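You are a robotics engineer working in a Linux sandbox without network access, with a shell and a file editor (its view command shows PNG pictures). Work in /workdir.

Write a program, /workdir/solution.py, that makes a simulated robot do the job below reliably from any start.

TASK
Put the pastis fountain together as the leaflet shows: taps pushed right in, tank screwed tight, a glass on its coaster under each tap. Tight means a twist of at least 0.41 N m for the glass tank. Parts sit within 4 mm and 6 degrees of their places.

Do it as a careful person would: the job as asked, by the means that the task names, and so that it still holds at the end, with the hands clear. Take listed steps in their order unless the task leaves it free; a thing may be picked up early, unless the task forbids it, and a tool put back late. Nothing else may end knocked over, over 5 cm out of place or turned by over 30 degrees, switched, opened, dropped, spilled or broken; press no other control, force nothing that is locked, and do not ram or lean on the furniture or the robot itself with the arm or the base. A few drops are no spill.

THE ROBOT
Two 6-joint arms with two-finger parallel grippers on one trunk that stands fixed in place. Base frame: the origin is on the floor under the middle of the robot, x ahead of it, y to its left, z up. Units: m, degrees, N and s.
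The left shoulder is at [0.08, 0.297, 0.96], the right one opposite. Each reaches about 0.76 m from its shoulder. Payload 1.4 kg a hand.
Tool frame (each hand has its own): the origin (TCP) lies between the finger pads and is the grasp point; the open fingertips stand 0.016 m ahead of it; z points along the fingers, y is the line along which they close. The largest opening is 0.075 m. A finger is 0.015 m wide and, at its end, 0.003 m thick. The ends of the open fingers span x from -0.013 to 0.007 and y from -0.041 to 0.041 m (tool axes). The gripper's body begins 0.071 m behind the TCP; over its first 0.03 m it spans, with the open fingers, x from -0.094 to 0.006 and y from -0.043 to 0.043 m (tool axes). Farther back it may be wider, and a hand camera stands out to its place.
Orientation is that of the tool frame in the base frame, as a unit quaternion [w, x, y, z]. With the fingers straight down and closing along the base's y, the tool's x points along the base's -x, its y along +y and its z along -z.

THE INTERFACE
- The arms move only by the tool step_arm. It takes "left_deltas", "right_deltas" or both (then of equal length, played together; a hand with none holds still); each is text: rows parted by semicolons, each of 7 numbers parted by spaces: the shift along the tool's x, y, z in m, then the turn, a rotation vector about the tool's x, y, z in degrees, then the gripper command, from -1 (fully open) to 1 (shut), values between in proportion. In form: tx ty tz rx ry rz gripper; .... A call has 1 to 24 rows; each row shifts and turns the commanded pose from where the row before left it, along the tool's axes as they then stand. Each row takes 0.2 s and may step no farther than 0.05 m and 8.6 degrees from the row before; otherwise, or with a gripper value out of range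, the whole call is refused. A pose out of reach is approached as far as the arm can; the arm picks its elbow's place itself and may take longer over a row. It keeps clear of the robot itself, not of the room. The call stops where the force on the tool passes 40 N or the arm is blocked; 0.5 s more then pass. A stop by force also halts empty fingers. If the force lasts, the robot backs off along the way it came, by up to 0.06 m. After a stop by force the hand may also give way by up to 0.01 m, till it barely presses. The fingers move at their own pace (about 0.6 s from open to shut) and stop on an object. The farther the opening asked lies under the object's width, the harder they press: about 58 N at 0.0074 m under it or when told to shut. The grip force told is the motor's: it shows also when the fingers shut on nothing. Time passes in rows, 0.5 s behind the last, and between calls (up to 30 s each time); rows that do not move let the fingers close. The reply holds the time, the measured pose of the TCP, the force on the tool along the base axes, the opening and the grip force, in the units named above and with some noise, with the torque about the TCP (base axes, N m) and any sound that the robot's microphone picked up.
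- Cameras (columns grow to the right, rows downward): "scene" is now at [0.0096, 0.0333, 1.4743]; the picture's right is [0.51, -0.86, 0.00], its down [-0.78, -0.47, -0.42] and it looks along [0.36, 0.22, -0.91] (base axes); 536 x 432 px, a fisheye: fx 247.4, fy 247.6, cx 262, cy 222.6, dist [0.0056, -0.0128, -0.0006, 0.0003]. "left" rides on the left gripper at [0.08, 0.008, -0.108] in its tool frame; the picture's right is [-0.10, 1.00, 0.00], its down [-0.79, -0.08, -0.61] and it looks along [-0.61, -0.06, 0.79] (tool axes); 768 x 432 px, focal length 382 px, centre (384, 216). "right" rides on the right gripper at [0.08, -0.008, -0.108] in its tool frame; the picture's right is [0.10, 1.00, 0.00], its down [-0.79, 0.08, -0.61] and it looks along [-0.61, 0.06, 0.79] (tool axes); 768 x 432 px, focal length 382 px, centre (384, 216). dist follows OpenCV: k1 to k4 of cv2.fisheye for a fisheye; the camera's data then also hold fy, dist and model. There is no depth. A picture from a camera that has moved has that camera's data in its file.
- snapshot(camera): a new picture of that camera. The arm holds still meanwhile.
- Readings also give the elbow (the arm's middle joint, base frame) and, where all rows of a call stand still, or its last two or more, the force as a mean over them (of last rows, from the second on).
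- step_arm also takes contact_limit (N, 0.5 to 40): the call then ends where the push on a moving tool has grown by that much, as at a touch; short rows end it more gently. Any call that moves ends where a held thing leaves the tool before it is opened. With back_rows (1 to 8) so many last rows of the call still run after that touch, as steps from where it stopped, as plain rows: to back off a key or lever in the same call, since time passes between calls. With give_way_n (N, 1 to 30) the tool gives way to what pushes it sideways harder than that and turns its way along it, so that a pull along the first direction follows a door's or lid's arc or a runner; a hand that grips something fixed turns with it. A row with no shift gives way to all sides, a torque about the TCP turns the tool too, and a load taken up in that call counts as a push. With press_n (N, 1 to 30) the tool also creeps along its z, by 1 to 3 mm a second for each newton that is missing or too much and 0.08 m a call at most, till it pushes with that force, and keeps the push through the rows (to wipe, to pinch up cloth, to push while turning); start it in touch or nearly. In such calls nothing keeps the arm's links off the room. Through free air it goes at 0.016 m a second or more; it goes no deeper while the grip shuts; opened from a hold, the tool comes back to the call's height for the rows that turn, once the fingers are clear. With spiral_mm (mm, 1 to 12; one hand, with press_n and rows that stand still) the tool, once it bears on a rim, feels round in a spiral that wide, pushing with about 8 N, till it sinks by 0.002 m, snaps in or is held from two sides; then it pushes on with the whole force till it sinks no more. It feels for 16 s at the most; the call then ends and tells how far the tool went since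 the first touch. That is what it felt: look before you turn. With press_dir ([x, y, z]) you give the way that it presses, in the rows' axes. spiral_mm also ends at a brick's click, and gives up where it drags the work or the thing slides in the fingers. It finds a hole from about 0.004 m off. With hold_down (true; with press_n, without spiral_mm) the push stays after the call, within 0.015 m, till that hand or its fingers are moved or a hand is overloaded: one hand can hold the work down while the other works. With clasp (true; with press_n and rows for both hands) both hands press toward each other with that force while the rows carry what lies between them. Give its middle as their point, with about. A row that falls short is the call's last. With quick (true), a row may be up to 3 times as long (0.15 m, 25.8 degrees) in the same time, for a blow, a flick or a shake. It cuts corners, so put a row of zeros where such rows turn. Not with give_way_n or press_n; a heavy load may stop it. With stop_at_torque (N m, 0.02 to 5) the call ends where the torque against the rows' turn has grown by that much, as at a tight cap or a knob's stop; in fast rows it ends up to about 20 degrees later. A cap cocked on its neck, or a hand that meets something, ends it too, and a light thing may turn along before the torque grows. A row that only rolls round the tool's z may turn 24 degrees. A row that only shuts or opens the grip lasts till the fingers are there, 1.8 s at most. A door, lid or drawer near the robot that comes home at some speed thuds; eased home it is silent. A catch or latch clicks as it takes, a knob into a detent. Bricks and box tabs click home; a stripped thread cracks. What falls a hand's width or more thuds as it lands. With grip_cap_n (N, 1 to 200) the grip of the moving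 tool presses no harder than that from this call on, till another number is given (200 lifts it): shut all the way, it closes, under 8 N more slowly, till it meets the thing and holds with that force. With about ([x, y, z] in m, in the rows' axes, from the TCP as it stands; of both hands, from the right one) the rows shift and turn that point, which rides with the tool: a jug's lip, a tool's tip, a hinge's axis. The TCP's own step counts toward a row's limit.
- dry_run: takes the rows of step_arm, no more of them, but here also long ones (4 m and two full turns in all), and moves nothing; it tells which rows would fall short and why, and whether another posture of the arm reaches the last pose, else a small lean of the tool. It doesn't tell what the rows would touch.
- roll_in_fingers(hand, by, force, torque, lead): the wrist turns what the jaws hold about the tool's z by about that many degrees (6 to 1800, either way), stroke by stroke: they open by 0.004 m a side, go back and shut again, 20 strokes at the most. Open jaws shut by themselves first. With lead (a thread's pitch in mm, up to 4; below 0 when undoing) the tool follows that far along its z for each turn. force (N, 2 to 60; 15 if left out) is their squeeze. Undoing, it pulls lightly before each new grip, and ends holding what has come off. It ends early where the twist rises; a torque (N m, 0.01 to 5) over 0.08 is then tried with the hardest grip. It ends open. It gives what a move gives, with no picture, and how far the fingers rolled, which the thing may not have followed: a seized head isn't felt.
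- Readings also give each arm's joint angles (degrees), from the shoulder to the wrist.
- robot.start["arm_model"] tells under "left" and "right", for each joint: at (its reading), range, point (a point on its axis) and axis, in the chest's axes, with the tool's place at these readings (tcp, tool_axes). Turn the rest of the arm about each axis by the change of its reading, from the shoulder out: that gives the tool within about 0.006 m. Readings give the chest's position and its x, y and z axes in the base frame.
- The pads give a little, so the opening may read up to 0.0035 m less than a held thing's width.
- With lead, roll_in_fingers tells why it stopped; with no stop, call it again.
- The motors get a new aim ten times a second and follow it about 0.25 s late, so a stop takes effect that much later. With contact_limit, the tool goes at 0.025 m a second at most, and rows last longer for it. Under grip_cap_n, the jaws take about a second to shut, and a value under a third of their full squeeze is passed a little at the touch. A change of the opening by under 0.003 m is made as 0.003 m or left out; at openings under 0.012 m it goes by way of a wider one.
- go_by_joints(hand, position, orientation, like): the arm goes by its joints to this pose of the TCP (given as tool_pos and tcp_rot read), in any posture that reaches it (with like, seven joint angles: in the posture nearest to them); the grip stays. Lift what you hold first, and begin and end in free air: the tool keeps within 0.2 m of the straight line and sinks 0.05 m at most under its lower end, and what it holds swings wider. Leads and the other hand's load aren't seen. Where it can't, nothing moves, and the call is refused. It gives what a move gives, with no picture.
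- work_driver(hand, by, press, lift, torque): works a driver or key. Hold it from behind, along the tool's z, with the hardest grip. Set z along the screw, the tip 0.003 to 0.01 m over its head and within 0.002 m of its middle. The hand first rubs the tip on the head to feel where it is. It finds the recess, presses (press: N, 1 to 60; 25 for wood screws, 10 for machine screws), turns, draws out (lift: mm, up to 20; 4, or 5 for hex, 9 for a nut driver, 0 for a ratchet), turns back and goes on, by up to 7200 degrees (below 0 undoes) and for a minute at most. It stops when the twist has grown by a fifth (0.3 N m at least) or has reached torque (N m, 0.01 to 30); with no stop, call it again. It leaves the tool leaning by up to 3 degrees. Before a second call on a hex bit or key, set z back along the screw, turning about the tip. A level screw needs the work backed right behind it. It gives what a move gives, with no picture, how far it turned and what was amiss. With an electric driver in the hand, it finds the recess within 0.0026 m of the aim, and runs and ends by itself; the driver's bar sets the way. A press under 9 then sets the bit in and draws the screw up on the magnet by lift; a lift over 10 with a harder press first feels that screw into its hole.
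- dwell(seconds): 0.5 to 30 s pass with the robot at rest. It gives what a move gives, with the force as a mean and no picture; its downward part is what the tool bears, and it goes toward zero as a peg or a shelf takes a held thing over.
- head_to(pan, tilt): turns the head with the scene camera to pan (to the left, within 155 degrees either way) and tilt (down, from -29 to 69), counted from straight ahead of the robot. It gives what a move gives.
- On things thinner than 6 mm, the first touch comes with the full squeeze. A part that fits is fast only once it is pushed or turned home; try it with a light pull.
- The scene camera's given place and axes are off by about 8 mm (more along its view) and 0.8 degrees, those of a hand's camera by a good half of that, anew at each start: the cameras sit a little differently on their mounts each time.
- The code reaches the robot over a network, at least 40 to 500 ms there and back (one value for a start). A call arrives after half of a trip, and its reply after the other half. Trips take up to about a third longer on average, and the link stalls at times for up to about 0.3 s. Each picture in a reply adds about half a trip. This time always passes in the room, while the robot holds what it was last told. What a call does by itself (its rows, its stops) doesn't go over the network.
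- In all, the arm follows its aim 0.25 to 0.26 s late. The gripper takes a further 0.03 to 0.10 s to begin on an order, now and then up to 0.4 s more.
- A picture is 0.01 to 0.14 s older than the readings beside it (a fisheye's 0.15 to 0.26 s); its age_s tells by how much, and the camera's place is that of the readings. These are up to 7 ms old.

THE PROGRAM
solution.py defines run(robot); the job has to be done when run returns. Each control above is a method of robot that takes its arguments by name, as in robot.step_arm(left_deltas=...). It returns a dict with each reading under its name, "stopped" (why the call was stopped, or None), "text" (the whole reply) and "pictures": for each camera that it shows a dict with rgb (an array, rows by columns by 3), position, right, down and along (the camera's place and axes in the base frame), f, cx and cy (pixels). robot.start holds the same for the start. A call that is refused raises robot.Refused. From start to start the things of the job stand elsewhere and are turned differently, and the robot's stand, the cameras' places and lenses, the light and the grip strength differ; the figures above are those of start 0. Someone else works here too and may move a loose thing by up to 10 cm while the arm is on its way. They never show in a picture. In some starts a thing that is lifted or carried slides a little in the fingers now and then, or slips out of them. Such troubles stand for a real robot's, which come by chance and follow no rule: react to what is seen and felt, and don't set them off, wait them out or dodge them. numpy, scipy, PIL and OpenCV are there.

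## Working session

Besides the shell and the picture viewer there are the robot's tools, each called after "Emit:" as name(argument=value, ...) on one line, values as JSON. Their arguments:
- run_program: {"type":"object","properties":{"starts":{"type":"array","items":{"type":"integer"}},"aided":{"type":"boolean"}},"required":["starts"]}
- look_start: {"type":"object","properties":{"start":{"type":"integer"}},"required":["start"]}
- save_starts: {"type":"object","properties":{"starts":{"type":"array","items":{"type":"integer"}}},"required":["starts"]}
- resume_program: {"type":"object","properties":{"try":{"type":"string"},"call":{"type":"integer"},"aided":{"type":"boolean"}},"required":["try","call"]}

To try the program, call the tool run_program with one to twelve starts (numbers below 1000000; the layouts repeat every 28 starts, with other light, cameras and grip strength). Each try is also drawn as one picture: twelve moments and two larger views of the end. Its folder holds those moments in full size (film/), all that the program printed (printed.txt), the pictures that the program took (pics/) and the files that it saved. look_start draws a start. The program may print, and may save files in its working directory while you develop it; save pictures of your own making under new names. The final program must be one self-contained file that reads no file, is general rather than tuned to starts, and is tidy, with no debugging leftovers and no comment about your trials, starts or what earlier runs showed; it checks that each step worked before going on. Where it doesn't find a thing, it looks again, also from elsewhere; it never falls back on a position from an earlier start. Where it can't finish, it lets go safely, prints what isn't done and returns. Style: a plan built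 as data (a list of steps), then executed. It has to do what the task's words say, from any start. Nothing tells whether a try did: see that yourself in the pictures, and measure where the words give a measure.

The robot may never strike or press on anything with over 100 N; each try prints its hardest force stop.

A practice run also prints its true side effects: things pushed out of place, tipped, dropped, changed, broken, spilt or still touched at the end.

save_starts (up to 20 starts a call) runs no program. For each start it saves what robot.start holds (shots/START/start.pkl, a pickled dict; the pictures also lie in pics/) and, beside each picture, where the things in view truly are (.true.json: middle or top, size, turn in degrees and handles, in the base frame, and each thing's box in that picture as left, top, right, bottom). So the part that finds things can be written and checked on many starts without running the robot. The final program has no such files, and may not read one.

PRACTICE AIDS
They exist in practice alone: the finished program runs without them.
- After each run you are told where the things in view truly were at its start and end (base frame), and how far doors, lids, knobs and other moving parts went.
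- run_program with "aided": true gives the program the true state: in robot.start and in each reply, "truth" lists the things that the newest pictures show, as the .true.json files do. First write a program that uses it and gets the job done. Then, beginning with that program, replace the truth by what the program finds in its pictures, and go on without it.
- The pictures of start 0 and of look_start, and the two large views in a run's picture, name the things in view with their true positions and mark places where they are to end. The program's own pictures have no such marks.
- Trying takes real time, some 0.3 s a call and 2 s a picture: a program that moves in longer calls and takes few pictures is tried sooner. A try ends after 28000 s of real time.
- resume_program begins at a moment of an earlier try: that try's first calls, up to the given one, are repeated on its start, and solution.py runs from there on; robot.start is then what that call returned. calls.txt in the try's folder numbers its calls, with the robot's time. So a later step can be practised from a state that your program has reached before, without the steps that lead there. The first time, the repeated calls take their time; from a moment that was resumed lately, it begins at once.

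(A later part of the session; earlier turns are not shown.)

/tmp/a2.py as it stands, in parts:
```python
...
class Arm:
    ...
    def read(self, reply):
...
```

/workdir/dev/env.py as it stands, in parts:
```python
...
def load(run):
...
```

View /workdir/dev/b.png

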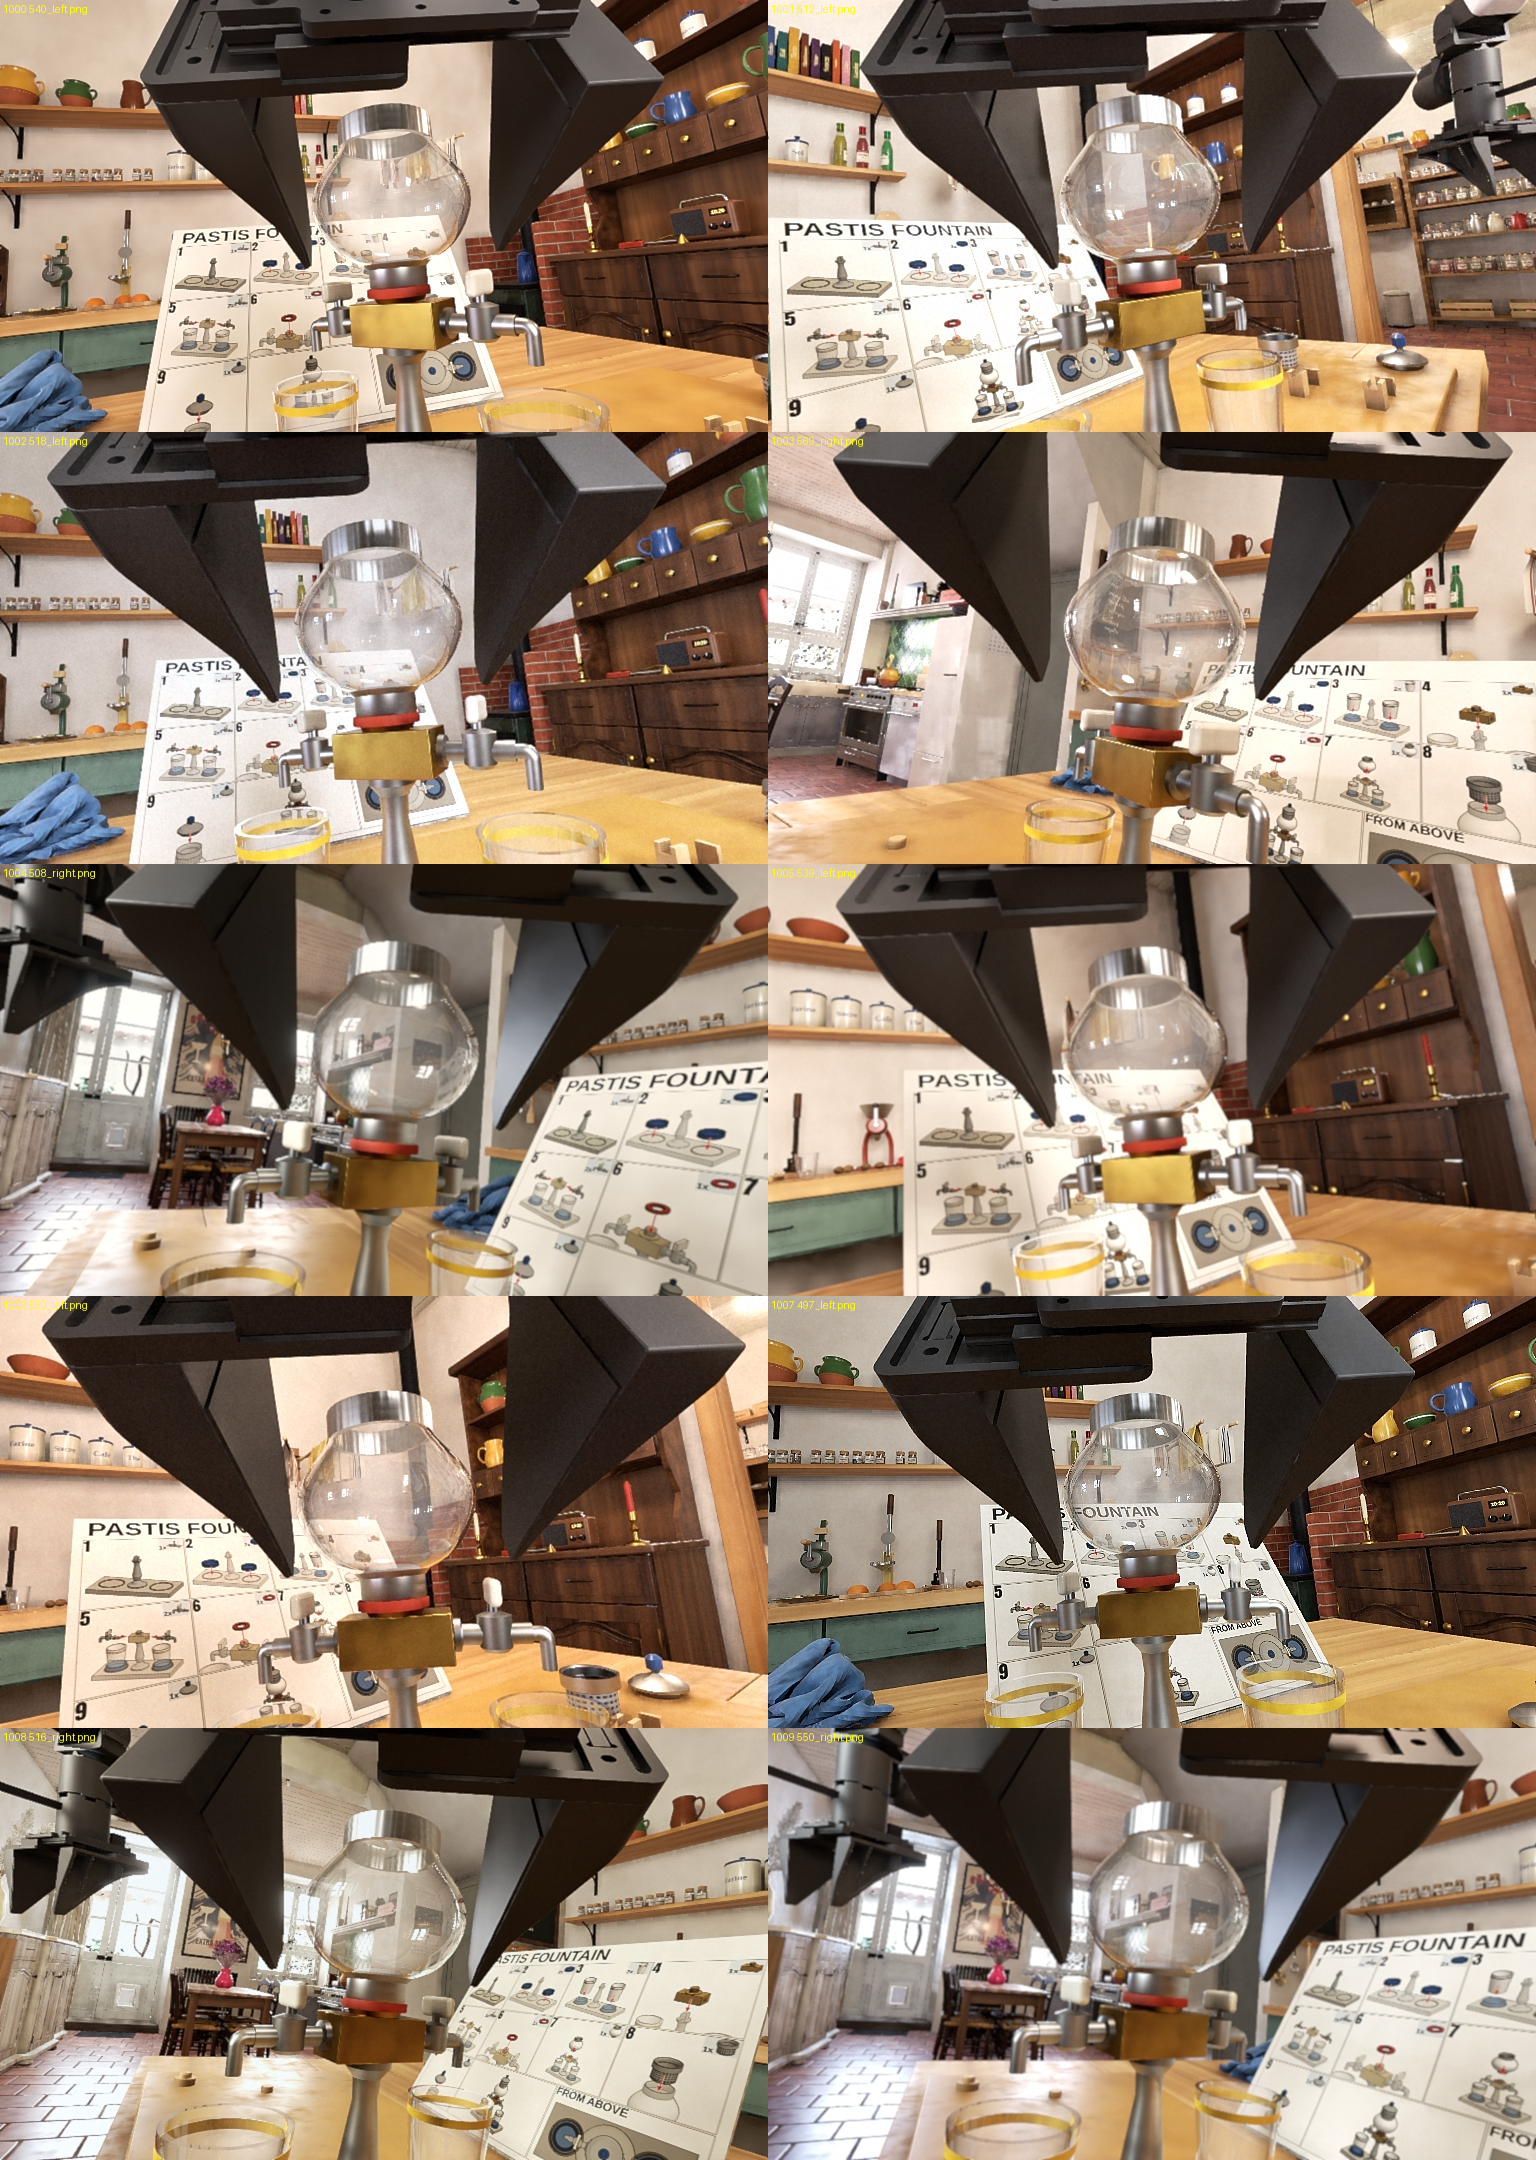

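```bash
cd /workdir && sed -n 286,460p src/p9_job.py
```

```text
            costs += strain(arm, tools, LIFT * UP, self.room, thing.grip.opening).min(1)
            if np.isfinite(costs.min()):
                return self.set_down(arm, places[np.argmin(costs)])
        raise Trouble(f"the {thing.kind.name} cannot be put down as it is held")

    def let_down(self, arm):
        """Lowers the thing in a hand onto whatever is under it, and lets go."""
        thing = arm.load
        with contextlib.suppress(Trouble):
            self.lower(arm, displaced(arm.tool, -self.room.height_of(thing) * UP), UP, 1.0)
        self.release(arm, thing.grip)


# ---------------------------------------------------------------- putting a part into its seat

APPROACH = (0.0105, 0.007, 0.0035, -0.0005, -0.006, -0.0065, -0.007, -0.0075)  # heights over the seat's mouth


class Insertion:
    """Puts the thing in a hand into a step's seat, in a given turn, as the camera of a watching hand guides it."""

    def __init__(self, job, arm, step, turn, watcher):
        self.job, self.rig, self.arm, self.step, self.turn, self.watcher = job, job.rig, arm, step, turn, watcher
        self.thing = arm.load
        self.probe = np.zeros(3)  # how far aside of the seat's middle the part is offered
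        self.overshoot = 0.0  # how far beyond the seat it is aimed, as the joints' friction may hold it back
        self.sighted = False

    def tool_at(self, out):
        offset = self.step.out * (self.step.thread + out) + self.probe
        return self.job.seat(self.step) @ pose(offset) @ self.turn @ inverse(self.thing.hold)

    def stray(self):
        """How far the part's leading end is aside of its line."""
        nose = carry(self.thing.hold, self.step.nose)
        return square_to(carry(self.arm.tool, nose) - carry(self.tool_at(0), nose), self.job.way_out(self.step))

    def look(self):
        view = self.rig.picture(self.watcher)
        shown = self.job.refit_load(self.arm, view)
        self.job.sight(self.step, [view], self.watcher is not self.arm, not self.sighted)
        self.sighted = True
        return shown

    def back_off(self):
        self.rig.line(self.arm, self.tool_at(self.step.depth + 0.016), 0.009)

    def look_from_above(self):
        """Lifts the part, as far as the arm reaches, over what hides it, and sees how it sits in the hand."""
        raised = displaced(np.tile(self.arm.tool, (4, 1, 1)), np.outer([0.045, 0.03, 0.015, 0], UP))
        self.rig.line(self.arm, raised[np.argmax(leeway(self.arm.chain.solve(raised)) > 0)])
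        self.job.refit_load(self.arm, self.rig.picture(self.watcher))
        self.back_off()

    def approach(self):
        """Brings the part into the mouth in short moves, each of which makes up for how the ones before strayed.

        On the rim that draws it toward the middle. Returns the offset that the aims need, or None if it stays there.
        """
        step, offset = self.step, np.zeros(3)
        for height in APPROACH:
            aim = self.tool_at(max(step.depth + height, -0.001 - self.overshoot))
            self.rig.line(self.arm, displaced(aim, offset), 0.005, push=0)
            offset = np.clip(offset - (0.5 if height > -0.005 else 1.0) * self.stray(), -0.007, 0.007)
            self.look()
            entered = self.job.offset(step)[0] - step.thread < max(step.depth - 0.0035, 0.002)
            if entered or height < -0.005 and np.linalg.norm(self.stray()) < 0.0014:
                return offset
        return None

    def probe_for(self, attempt):
        """After some misses the part is offered a little aside, each time another way."""
        return spin(137 * attempt * self.step.out) @ [0, 0.0018 * (attempt > 2), 0]

    def is_home(self, attempt):
        step, (out, aside, _) = self.step, self.job.offset(self.step)
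        lenience = 0.0004 * attempt
        return out - step.thread < 0.002 + 0.2 * step.depth + lenience and aside < step.slack + lenience

    def tries(self):
        """Offers the part until it is home."""
        step, arm = self.step, self.arm
        for attempt in range(8):
            if not self.look() and attempt % 3 == 0:
                self.look_from_above()
            self.probe, self.overshoot = self.probe_for(attempt), min(0.0025 * attempt, 0.007)
            offset = self.approach()
            if offset is not None:
                goal = displaced(self.tool_at(-self.overshoot), offset)
                self.job.lower(arm, goal, self.job.way_out(step), step.force)
                self.look()
                if self.is_home(attempt):
                    return
            self.back_off()
        raise Trouble(f"the {step.kind.name} does not go into its seat")

    def run(self):
        """Ends holding the part in its seat; after trouble, holding it clear or having let go where it sticks."""
        step, arm = self.step, self.arm
        self.job.move(arm, self.tool_at(step.depth + 0.02))
        try:
            self.tries()
        except Trouble:
            if arm.load and self.job.offset(step)[0] > step.depth / 2:
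                self.back_off()
            if arm.load and self.job.offset(step)[0] < step.depth + 0.002:
                self.job.release(arm, arm.load.grip)
            raise


TIGHT = 0.7  # N m to screw the tank to, well over the 0.41 asked for
PITCH = 0.0025


class Screwing:
    """Turns the part in a hand clockwise on its seat, stroke by stroke."""

    def __init__(self, rig, arm, step, seat):
        self.rig, self.arm, self.step, self.seat = rig, arm, step, seat
        self.thing, self.grip, self.first = arm.load, arm.load.grip, arm.tool
        self.axis = pose(carry(arm.tool, self.grip.pad[:3, 3]), seat[:3, :3])
        self.thread = max((inverse(seat) @ arm.load.place)[2, 3], 0)
        self.turned, self.angle, self.twist = 0, 0, 0  # degrees in all and in this stroke; N m

    def posture(self, angle):
        sunk = min(self.turned * PITCH / 360, self.thread)
        return self.arm.chain.solve(self.axis @ shift(z=-sunk) @ turn_z(-angle) @ inverse(self.axis) @ self.first)

    def stroke(self):
        """Turns on in short moves, feeling the twist after each, to the end of the sweep or until it is tight."""
        arm = self.arm
        for _ in range(self.step.sweep):
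            snug = self.twist > 0.25
            if snug:
                self.rig.fingers(arm, 0)
            turns = (2,) if snug else (4, 8, 12) if self.turned > 600 else (6, 12, 18)
            way, before = [self.posture(self.angle + turn) for turn in turns], arm.joints
            push = arm.lead_for(way[-1], -self.step.force * UP, -self.twist * snug * UP, self.axis[:3, 3])
            self.rig.follow(arm, way, push - arm.bearing(way[-1]))
            self.twist = -arm.twist(way[-1] - before, self.axis)
            gained = -spin_of(arm.tool @ inverse(self.first))[2] - self.angle
            self.angle, self.turned = self.angle + gained, self.turned + gained
            if self.twist >= TIGHT or self.angle > self.step.sweep - 10:
                return self.rig.press(arm)
        raise Trouble(f"the {self.thing.kind.name} cannot be turned")

    def regrip(self):
        """Lets go, turns the hand back and grips again."""
        arm = self.arm
        self.rig.fingers(arm, self.grip.width + 0.012)
        self.rig.follow(arm, [self.posture(self.angle * (1 - share)) for share in eased(14)])
        self.rig.fingers(arm, 0, self.grip.force)
        self.angle = 0
        if abs(arm.width - self.grip.width) > 0.005:
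            raise Missing(self.thing)

    def tighten(self):
        """Returns whether the part got tight within two turns more than its thread has."""
        self.arm.unload()
        while self.twist < TIGHT and self.turned < 360 * (self.step.thread / PITCH + 2):
            self.thing.place = self.seat @ shift(z=max(self.thread - self.turned * PITCH / 360, 0))
            if self.angle:
                self.regrip()
            self.stroke()
        self.thing.place = self.seat @ shift(z=self.thread * (self.twist < TIGHT))
        return self.twist >= TIGHT


class Threading(Insertion):
    """An insertion that is home when, after a first stroke of screwing, the thread holds against a light pull."""

    screwing = None

    def probe_for(self, attempt):
        """The watching camera tells distance least well, so after a miss the part is offered nearer or farther."""
```

```bash
cd /workdir && cat src/p2_rig.py
```

```text
# ---------------------------------------------------------------- moving the arms and taking pictures

FULL_OPENING = 0.075
FRICTION = np.array([0.24, 0.36, 0.56, 0.42, 0.44, 0.42])  # how far each joint trails its aim, degrees
SLIGHT = np.array([0.1, 0.1, 0.15, 0.2, 0.3, 0.4])  # a joint is not set going for fewer degrees than these
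STIFFNESS = np.array([1.4, 1.4, 1.4, 0.175, 0.175, 0.175])  # N m for each degree that a joint is off its aim


class Arm:
    """One arm: its readings, its calibration and the aim that its motors were last given."""

    def __init__(self, hand, start):
        self.hand = hand
        self.told = Chain(hand, start["chest position"])  # the arm as its readings tell it
        self.chain = Chain(hand, start["chest position"])  # the arm as it truly is
        self.opening, self.load, self.view = FULL_OPENING, None, None
        self.read(start)
        self.aim = self.told.tool(self.joints)
        self.sag = np.zeros(6)  # the part of aim minus reading that is neither friction nor load
        self.mount = self.given_mount = inverse(self.aim) @ given_camera(start["pictures"][hand])

    def read(self, reply):
        joints = np.delete(reply[self.hand + "_joint angles"], 2)
        jacobian = self.told.jacobian(joints)[:3] * np.radians(1)
        miss = np.array(reply[self.hand + "_tool_pos"]) - self.told.tool(joints)[:3, 3]
        self.joints = joints + jacobian.T @ np.linalg.solve(jacobian @ jacobian.T + 4e-6 * np.eye(3), miss)
        self.width = reply[self.hand + "_gripper_width"]
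        if self.load:
            self.load.place = self.tool @ self.load.hold

    def unload(self):
        thing, self.load = self.load, None
        thing.hold = None
        return thing

    @property
    def tool(self):
        return self.chain.tool(self.joints)

    @property
    def lag(self):
        return self.told.solve(self.aim) - self.joints

    def lead_for(self, joints, force=(0, 0, 0), torque=(0, 0, 0), point=None):
        """How far the aims must lead the joints for the tool to exert a force and a torque at a point."""
        return self.chain.jacobian(joints, point).T @ np.r_[force, torque] / STIFFNESS

    def bearing(self, joints):
        """The lead that bears the weight of the thing in the hand."""
        if self.load is None:
            return np.zeros(6)
        middle = carry(self.chain.tool(joints) @ self.load.hold, self.load.kind.middle)
        return self.lead_for(joints, 9.81 * self.load.kind.mass * UP, point=middle)

    def friction(self, joints):
        """How far the joints trail their aims in a posture; the more they bear, the farther."""
        reach = np.linalg.norm((self.told.links(joints)[0][4] - self.told.base)[:2])
        return FRICTION + [0, 0.95 * reach, 0, 0, 0, 0] + 0.05 * abs(self.bearing(joints))

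    def twist(self, way, axis):
        """The torque that the tool exerts about the z axis of a frame, after its joints have moved a way."""
        torques = (self.lag - self.sag - np.sign(way) * self.friction(self.joints)) * STIFFNESS
        levers = self.chain.jacobian(self.joints, axis[:3, 3]).T
        doubt = np.diag([1.5, 1.5, 3, 0.15, 0.15, 2]) ** 2
        noise = np.diag(0.6 * self.friction(self.joints) * STIFFNESS) ** 2
        return (doubt @ levers.T @ np.linalg.solve(levers @ doubt @ levers.T + noise, torques))[3:] @ axis[:3, 2]

    def rows(self, postures):
        """Rows of step_arm that take the aim through joint postures; the aim is moved along."""
        rows, grip = [], 1 - 2 * self.opening / FULL_OPENING
        for goal in self.told.tool(np.array(postures)):
            count = int(max(distance(self.aim, goal) / 0.049, angle_between(self.aim, goal) / 8.4)) + 1
            for aim in [blend(self.aim, goal, (index + 1) / count) for index in range(count - 1)] + [goal]:
                step = inverse(self.aim) @ aim
                rows.append(" ".join(f"{value:.6f}" for value in (*step[:3, 3], *spin_of(step), grip)))
                self.aim = aim
        return rows


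def given_camera(picture):
    axes = np.array([picture["right"], picture["down"], picture["along"]]).T
    return pose(picture["position"], Rotation.from_matrix(axes).as_matrix())


def leeway(joints):
    """Degrees left to the nearest joint limit in one or many postures."""
    return np.nan_to_num(np.minimum(joints - JOINT_LOW, JOINT_HIGH - joints).min(-1), nan=-99)


def eased(count):
    """Shares of a way for its rows, shorter at both ends so that the arm does not swing."""
    steps = np.minimum(np.minimum(np.arange(count) + 1, (count - np.arange(count)) * 0.7), 2.0)
    return np.cumsum(steps) / steps.sum()


class Rig:
    """The robot, moved in true (calibrated) poses."""

    def __init__(self, robot):
        self.robot = robot
        self.arms = {hand: Arm(hand, robot.start) for hand in HANDS}
        self.reply = robot.start

    def call(self, name, **arguments):
        try:
            self.reply = getattr(self.robot, name)(**arguments)
        except self.robot.Refused as refusal:
            raise Trouble(f"{name} was refused: {refusal}") from refusal
        if "left_joint angles" in self.reply:
            for arm in self.arms.values():
                arm.read(self.reply)
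        return self.reply

    def send(self, arm, aims, **options):
        """Runs an arm's motors through joint aims; raises where the move is stopped."""
        rows = arm.rows(np.clip(aims, JOINT_LOW - [0, 0, 6, 0, 0, 0], JOINT_HIGH))
        for part in np.array_split(rows, -(-len(rows) // 24)):
            stopped = self.call("step_arm", **{arm.hand + "_deltas": ";".join(part)}, **options)["stopped"]
            if stopped:
                for own in self.arms.values():
                    own.aim, own.sag = own.told.tool(own.joints), np.zeros(6)
                for own in self.arms.values():
                    if own.load and "left the tool" in stopped:
                        raise Missing(own.unload())
                raise Stopped(f"the {arm.hand} arm was {stopped}")

    def follow(self, arm, postures, push=None):
        """Takes the joints through postures, leading each by its friction.

        In touch with something, push is a further lead; in free air it is None, and the sag is learnt.
        """
        anchor, run, aims = arm.joints, np.zeros(6), []
        for posture in postures:
            step = np.where(abs(posture - anchor) > SLIGHT, posture - anchor, 0)
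            anchor, run = anchor + step, np.where(step * run < 0, step, run + step)
            lead = np.sign(run) * arm.friction(posture) + arm.sag + arm.bearing(posture)
            aims.append(posture + lead + (0 if push is None else push))
        self.send(arm, aims)
        if push is None:
            arm.sag = arm.sag + np.where(abs(run) > 1, 0.2 * (postures[-1] - arm.joints), 0)

    def line(self, arm, goal, step=0.02, push=None):
        """Moves the tool straight to a pose."""
        start = arm.tool
        length = max(distance(start, goal) / step, angle_between(start, goal) / 6)
        postures = arm.chain.solve(np.array([blend(start, goal, share) for share in eased(int(length + 1.9))]))
        if leeway(postures).min() < -3:
            raise Trouble(f"the {arm.hand} hand cannot reach along its way")
        self.follow(arm, postures, push)

    def settle(self, arm, goal, free, point=(0, 0, 0), tolerance=0.0008):
        """Corrects the tool's pose until a point of it (in tool axes) is in place; along free that matters less."""
        weights = np.diag([1, 1, 1, 0.03, 0.03, 0.03]) - 0.6 * np.pad(np.outer(free, free), (0, 3))
        reluctance = np.diag([0.3, 1.2, 0.7, 0.3, 0.2, 0.1]) ** 2 / 1e6
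        eagerness = np.full(6, 0.8)
        for turn in range(9):
            tool, before = arm.tool, arm.joints
            miss = weights @ np.r_[carry(goal, point) - carry(tool, point), np.radians(spin_of(goal @ inverse(tool)))]
            if np.linalg.norm(miss) < tolerance * (1 + turn / 8):
                return
            slope = weights @ arm.chain.jacobian(before, carry(tool, point)) * np.radians(1)
            step = np.linalg.solve(slope.T @ slope + reluctance, slope.T @ miss)
            way = np.sign(step) * (np.linalg.norm(slope * step, axis=0) > 0.2 * np.linalg.norm(miss))
            self.send(arm, [before + step + arm.sag + arm.bearing(before) + way * eagerness * arm.friction(before)])
            share = (arm.joints - before) / step
            eagerness += abs(way) * (0.2 * (share < 0.3) - 0.2 * (share > 1.7))

    def press(self, arm, force=(0, 0, 0), point=None):
        """Eases the aims over until the tool, where it stands, exerts only a force at a point."""
        lead = arm.sag + arm.lead_for(arm.joints, force, point=point)
        self.send(arm, arm.joints + np.linspace(arm.lag, lead, 4)[1:])

    def fingers(self, arm, opening, force=200):
        arm.opening = opening
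        self.send(arm, [arm.told.solve(arm.aim)], grip_cap_n=force)

    def picture(self, arm):
        """A view of a hand's camera, taken anew while the arm still swings."""
        for _ in range(4):
            picture = self.call("snapshot", camera=arm.hand)["pictures"][arm.hand]
            if distance(given_camera(picture), arm.told.tool(arm.joints) @ arm.given_mount) < 0.0025:
                break
            self.call("dwell", seconds=0.5)
        arm.view = View(arm, picture)
        return arm.view
```

```bash
cd /workdir && ls runs/040_start258 | head; cat dev/live.py | head -120; grep -n -i "twist\|stroke" runs/040_start258/log.txt | tail -20
```

```text
calls.txt
film
film.png
fit
log.pkl
log.txt
pics
printed.txt
solution.py
survey.pkl
"""Runs src on the robot with logging, overlays and checkpoints."""
from x1 import *
import cv2,contextlib
_src=open('/workdir/dev/env.py').read();exec(_src[_src.index('def truth'):])
S=types.SimpleNamespace(r=None,log=None,job=None,t0=time.time(),true={},busy=False,tw=[])
def log(*a): print(S.r.n if S.r else '',*a,file=S.log,flush=True)
def fmt(x,n=1): return '['+' '.join('%.*f'%(n,v) for v in x)+']'
def wrapm(cls,name):
    def deco(f):
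        old=getattr(cls,name);setattr(cls,name,lambda s,*a,**k:f(old,s,*a,**k))
    return deco
_refine=sol.refine
def refine_(solids,guess,views,spread,reach=8,pivot=None,screens=(),*a,**k):
    f=_refine(solids,guess,views,spread,reach,pivot,screens,*a,**k);S.fit=f
    if S.busy and not(S.busy[:4]!='find' and reach>20 and f.support<=S.last+.04):
        S.last=f.support
        p=(guess if pivot is None else pivot)[:3,3];D=f.place@inverse(guess)
        log('  ',S.busy,'%.2f n%d'%(f.support,f.points),fmt((carry(D,p)-p)*1000),fmt(spin_of(D)),'sd',fmt(np.sqrt(np.diag(f.covariance))*[1e3,1e3,1e3,1,1,1]))
        try: os.makedirs('fit',exist_ok=True);cv2.imwrite('fit/%03d_%s.jpg'%(S.r.n,S.busy.replace(' ','_')),draw(views[-1],solids,f.place,size=330,screens=screens))
        except Exception as e: log('draw',e)
    return f
sol.refine=refine_
@wrapm(Job,'refit')
def _(old,s,t,*a,**k):
    S.busy='refit '+t[-1].kind.name
    try: return old(s,t,*a,**k)
    finally: S.busy=False
@wrapm(Job,'refit_load')
def _(old,s,arm,*a,**k):
    S.busy='held '+arm.load.kind.name
    try: return old(s,arm,*a,**k)
    finally: S.busy=False
@wrapm(Job,'offset')
def _(old,s,step):
    o=old(s,step)
    if o[1]<.03 and step is s.next_step(): log('   offset out %.1f aside %.1f turn %.1f'%(o[0]*1000,o[1]*1000,o[2]),true_offset(s,step))
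    return o
def true_of(t):
    T=[x for x in S.r.truth or [] if NAMES.get(x['name']) is t.kind]
    if T:
        x=min(T,key=lambda x:np.linalg.norm(x['centre']-t.middle))
        if np.linalg.norm(x['centre']-t.middle)<.03: return x
def true_offset(s,step):
    a,b=true_of(s.parts[step]),true_of(s.parts[step.base])
    if not(a and b): return ''
    P=s.parts[step.base].place;P=turn_z(b['yaw']+180*round((yaw_of(P)-b['yaw'])/180))
    want=carry(P@step.seat,step.kind.middle)-carry(P,step.base.kind.middle)
    return 'true '+fmt((np.array(a['centre'])-b['centre']-want)*1000)+' tilt %s/%s'%(a['tilt'],b['tilt'])
@wrapm(Rig,'call')
def _(old,s,name,**k):
    r=old(s,name,**k)
    if r.get('stopped') or r.get('sound'): log('  !!',r.get('stopped'),r.get('sound'))
    if name=='snapshot':
        for x in r.get('truth') or []:
            if x['name'] in NAMES:
                L=S.true.setdefault(x['name'],[]);c=np.array(x['centre'])
                if not any(np.linalg.norm(c-o)<.008 for o in L):
                    L.append(c)
                    if S.job.room.board is not None and not any(t.kind is NAMES[x['name']] and np.linalg.norm(t.middle-c)<.012 for t in S.job.room.things) and x['name']!='yellow parts board': log('  ?? truth',x['name'],x['centre'],x['yaw'],x['tilt'])
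    return r
@wrapm(Rig,'fingers')
def _(old,s,arm,opening,*a):
    old(s,arm,opening,*a)
    if opening==0 and not getattr(S,'quiet',0): log('   shut w %.1f %.0fN'%(arm.width*1000,s.reply[arm.hand+'_finger_force']))
@wrapm(Rig,'settle')
def _(old,s,arm,goal,free,point=(0,0,0),**k):
    n=S.r.n;old(s,arm,goal,free,point,**k);log('   settle %d'%(S.r.n-n),fmt((carry(arm.tool,point)-carry(goal,point))*1000),fmt(spin_of(arm.tool@inverse(goal))))
@wrapm(Arm,'twist')
def _(old,s,*a):
    t=old(s,*a);S.tw.append(-t);return t
@wrapm(Screwing,'tighten')
def _(old,s,*a):
    S.quiet=1
    try: return old(s,*a)
    finally: S.quiet=0;log('   twist',len(S.tw),' '.join('%.0f'%(100*t) for t in S.tw));S.tw=[]
@wrapm(Threading,'is_home')
def _(old,s,*a):
    o=old(s,*a);log('  NOTE thread',o);return o
@wrapm(Job,'take')
def _(old,s,h,w):
    log('  take',h.thing.kind.name,h.arm.hand,'grip',(GRIPS[h.thing.kind]+SIDE_GRIPS[TAP]).index(h.grip),'lean %.0f'%np.degrees(np.arctan2(-h.tool[2,0],-h.tool[2,2])),fmt(h.thing.middle,3),'tilt %.0f'%tilt_of(h.thing.place));return old(s,h,w)
@wrapm(Insertion,'stray')
def _(old,s):
    v=old(s)
    if S.r.log[-1][0]!='snapshot': log('   stray',fmt(v*1000))
    return v
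@wrapm(Insertion,'approach')
def _(old,s):
    n=S.r.n;o=old(s);log('  approach',(S.r.n-n)//2,'RIM' if o is None else fmt(o*1000));return o
@wrapm(Job,'check')
def _(old,s,step,v):
    log('  check',v.arm.hand);return old(s,step,v)
@wrapm(Job,'survey')
def _(old,s,*a):
    if S.resumed: S.resumed=False;return
    try: old(s,*a)
    except Trouble as e: log('TROUBLE in survey',e);S.troubles.append(str(e));raise
    log('surveyed',' | '.join('%s %s'%(t.kind.name,'%.0f'%(1000*min(np.linalg.norm(c-t.middle) for n,L in S.true.items() if NAMES[n] is t.kind for c in L)) if S.true else fmt(t.middle,3)) for t in s.room.things if t.kind.mass));ck(s,'survey')
_cal=sol.calibrate
def calibrate_(views,*a):
    try: return _cal(views,*a)
    finally:
        if os.environ.get('KEEP',S.keep): dump((views,S.true,None),'survey.pkl')
sol.calibrate=calibrate_;S.keep=False
def ck(s,name):
    with contextlib.redirect_stdout(S.log): checkpoint(S.r,(s.rig,s.room,{k.name:v for k,v in s.parts.items()},[k.name for k in s.done],S.true),name)
@wrapm(Job,'perform')
def _(old,s,step):
    log('STEP',step.name,'clock %.0f real %.0f'%(S.r.last.get('clock',0),time.time()-S.t0))
    try: old(s,step)
    except (Trouble,ValueError) as e: log('TROUBLE',repr(e),'>'.join([f.name for f in traceback.extract_tb(e.__traceback__) if f.name!='_' and f.name!='<lambda>'][1:]));S.troubles.append('%s: %s'%(step.name,e));raise
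    if step not in s.done: return
    if step.kind is FOOT: p=s.parts[step].place;log('  foot at',fmt(p[:2,3],3),'%.0f'%yaw_of(p))
    ck(s,step.name)
    if step.name==S.until: raise SystemExit
@wrapm(Job,'find')
def _(old,s,t):
    log('  find',t.kind.name,fmt(t.middle,3));S.busy='find '+t.kind.name
    try: old(s,t)
    except Trouble as e: log('TROUBLE in find',repr(e));raise
351:465    twist 61 5 5 11 11 3 8 3 6 -0 13 10 9 3 9 5 10 12 5 18 9 12 15 11 2 5 4 11 8 5 8 6 12 10 10 -0 3 10 7 11 8 3 6 11 7 6 7 4 12 1 1 2 10 10 9 9 2 5 7 10 21 78
```

```bash
cd /workdir && cat > dev/t60.py <<'EOF'
import pickle, glob, re, numpy as np
for run in sorted(glob.glob('/workdir/runs/04[0]_start*') + glob.glob('/workdir/runs/039_start*')):
    try:
        txt = open(run + '/log.txt').read()
        L = pickle.load(open(run + '/log.pkl', 'rb'))
    except Exception as e:
        print(run, e); continue
    m = re.findall(r'^(\d+)\s+twist \d+ (.*)$', txt, re.M)
    if not m: continue
    n, tw = int(m[-1][0]), [int(x) for x in m[-1][1].split()]
    rows = []
    for e in L[n-60:n]:
        name, args, rep = e[0], e[1], e[2]
        if name != 'step_arm': continue
        hand = 'left' if 'left_deltas' in args else 'right'
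        rows.append((rep[hand + '_wrist_torque'][2], rep[hand + '_gripper_width'], rep[hand+'_finger_force']))
    rows = np.array(rows)
    held = rows[rows[:, 2] > 8]
    print(run[-12:], 'own', tw[-1], 'reported z: median of turning %.2f' % np.median(held[:-6, 0]), 'last', held[-5:, 0])
EOF
python3 dev/t60.py
```

```text
039_start224 own 73 reported z: median of turning 0.10 last [0.11 0.17 0.42 0.47 0.67]
039_start240 own 74 reported z: median of turning 0.12 last [ 0.18  0.24  0.08 -0.02  0.71]
039_start241 own 102 reported z: median of turning 0.12 last [ 0.09  0.01 -0.02  0.36  0.92]
039_start242 own 89 reported z: median of turning 0.12 last [-0.04 -0.03  0.58  0.53  0.82]
039_start246 own 80 reported z: median of turning 0.12 last [0.5  0.4  0.66 0.57 0.75]
039_start247 own 78 reported z: median of turning 0.11 last [0.36 0.34 0.59 0.52 0.69]
039_start250 own 75 reported z: median of turning 0.10 last [0.09 0.13 0.7  0.51 0.7 ]
039_start253 own 74 reported z: median of turning 0.10 last [0.36 0.36 0.62 0.47 0.77]
039_start256 own 78 reported z: median of turning 0.10 last [ 0.04 -0.02  0.56  0.52  0.89]
039_start258 own 72 reported z: median of turning 0.11 last [0.48 0.45 0.67 0.55 0.69]
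040_start243 own 83 reported z: median of turning 0.11 last [0.56 0.5  0.54 0.56 0.76]
040_start245 own 93 reported z: median of turning 0.12 last [0.04 0.01 0.94 0.7  0.94]
040_start248 own 92 reported z: median of turning 0.12 last [0.59 0.46 0.64 0.59 0.78]
040_start249 own 82 reported z: median of turning 0.11 last [ 0.08 -0.01  0.43  0.43  0.57]
040_start251 own 74 reported z: median of turning 0.12 last [0.17 0.14 0.62 0.51 0.89]
040_start252 own 74 reported z: median of turning 0.10 last [0.31 0.26 0.48 0.41 0.62]
040_start254 own 83 reported z: median of turning 0.12 last [0.5  0.5  0.64 0.59 0.93]
040_start255 own 72 reported z: median of turning 0.12 last [0.16 0.17 0.57 0.34 0.61]
040_start258 own 78 reported z: median of turning 0.12 last [0.18 0.12 0.15 0.3  0.79]
```

```bash
cd /workdir && md5sum solution.py bak/solution_041.py && cat dev/stub.py && cp dev/stub.py solution.py && df -h /workdir | tail -1
```

```text
2b1b30ef6accbef419901639d8cff293  solution.py
2b1b30ef6accbef419901639d8cff293  bak/solution_041.py
import sys;sys.path.insert(0,'/workdir/dev')
import live
def run(robot): live.go(robot, keep=True)
/dev/vda        252G   14G   68G  17% /
```

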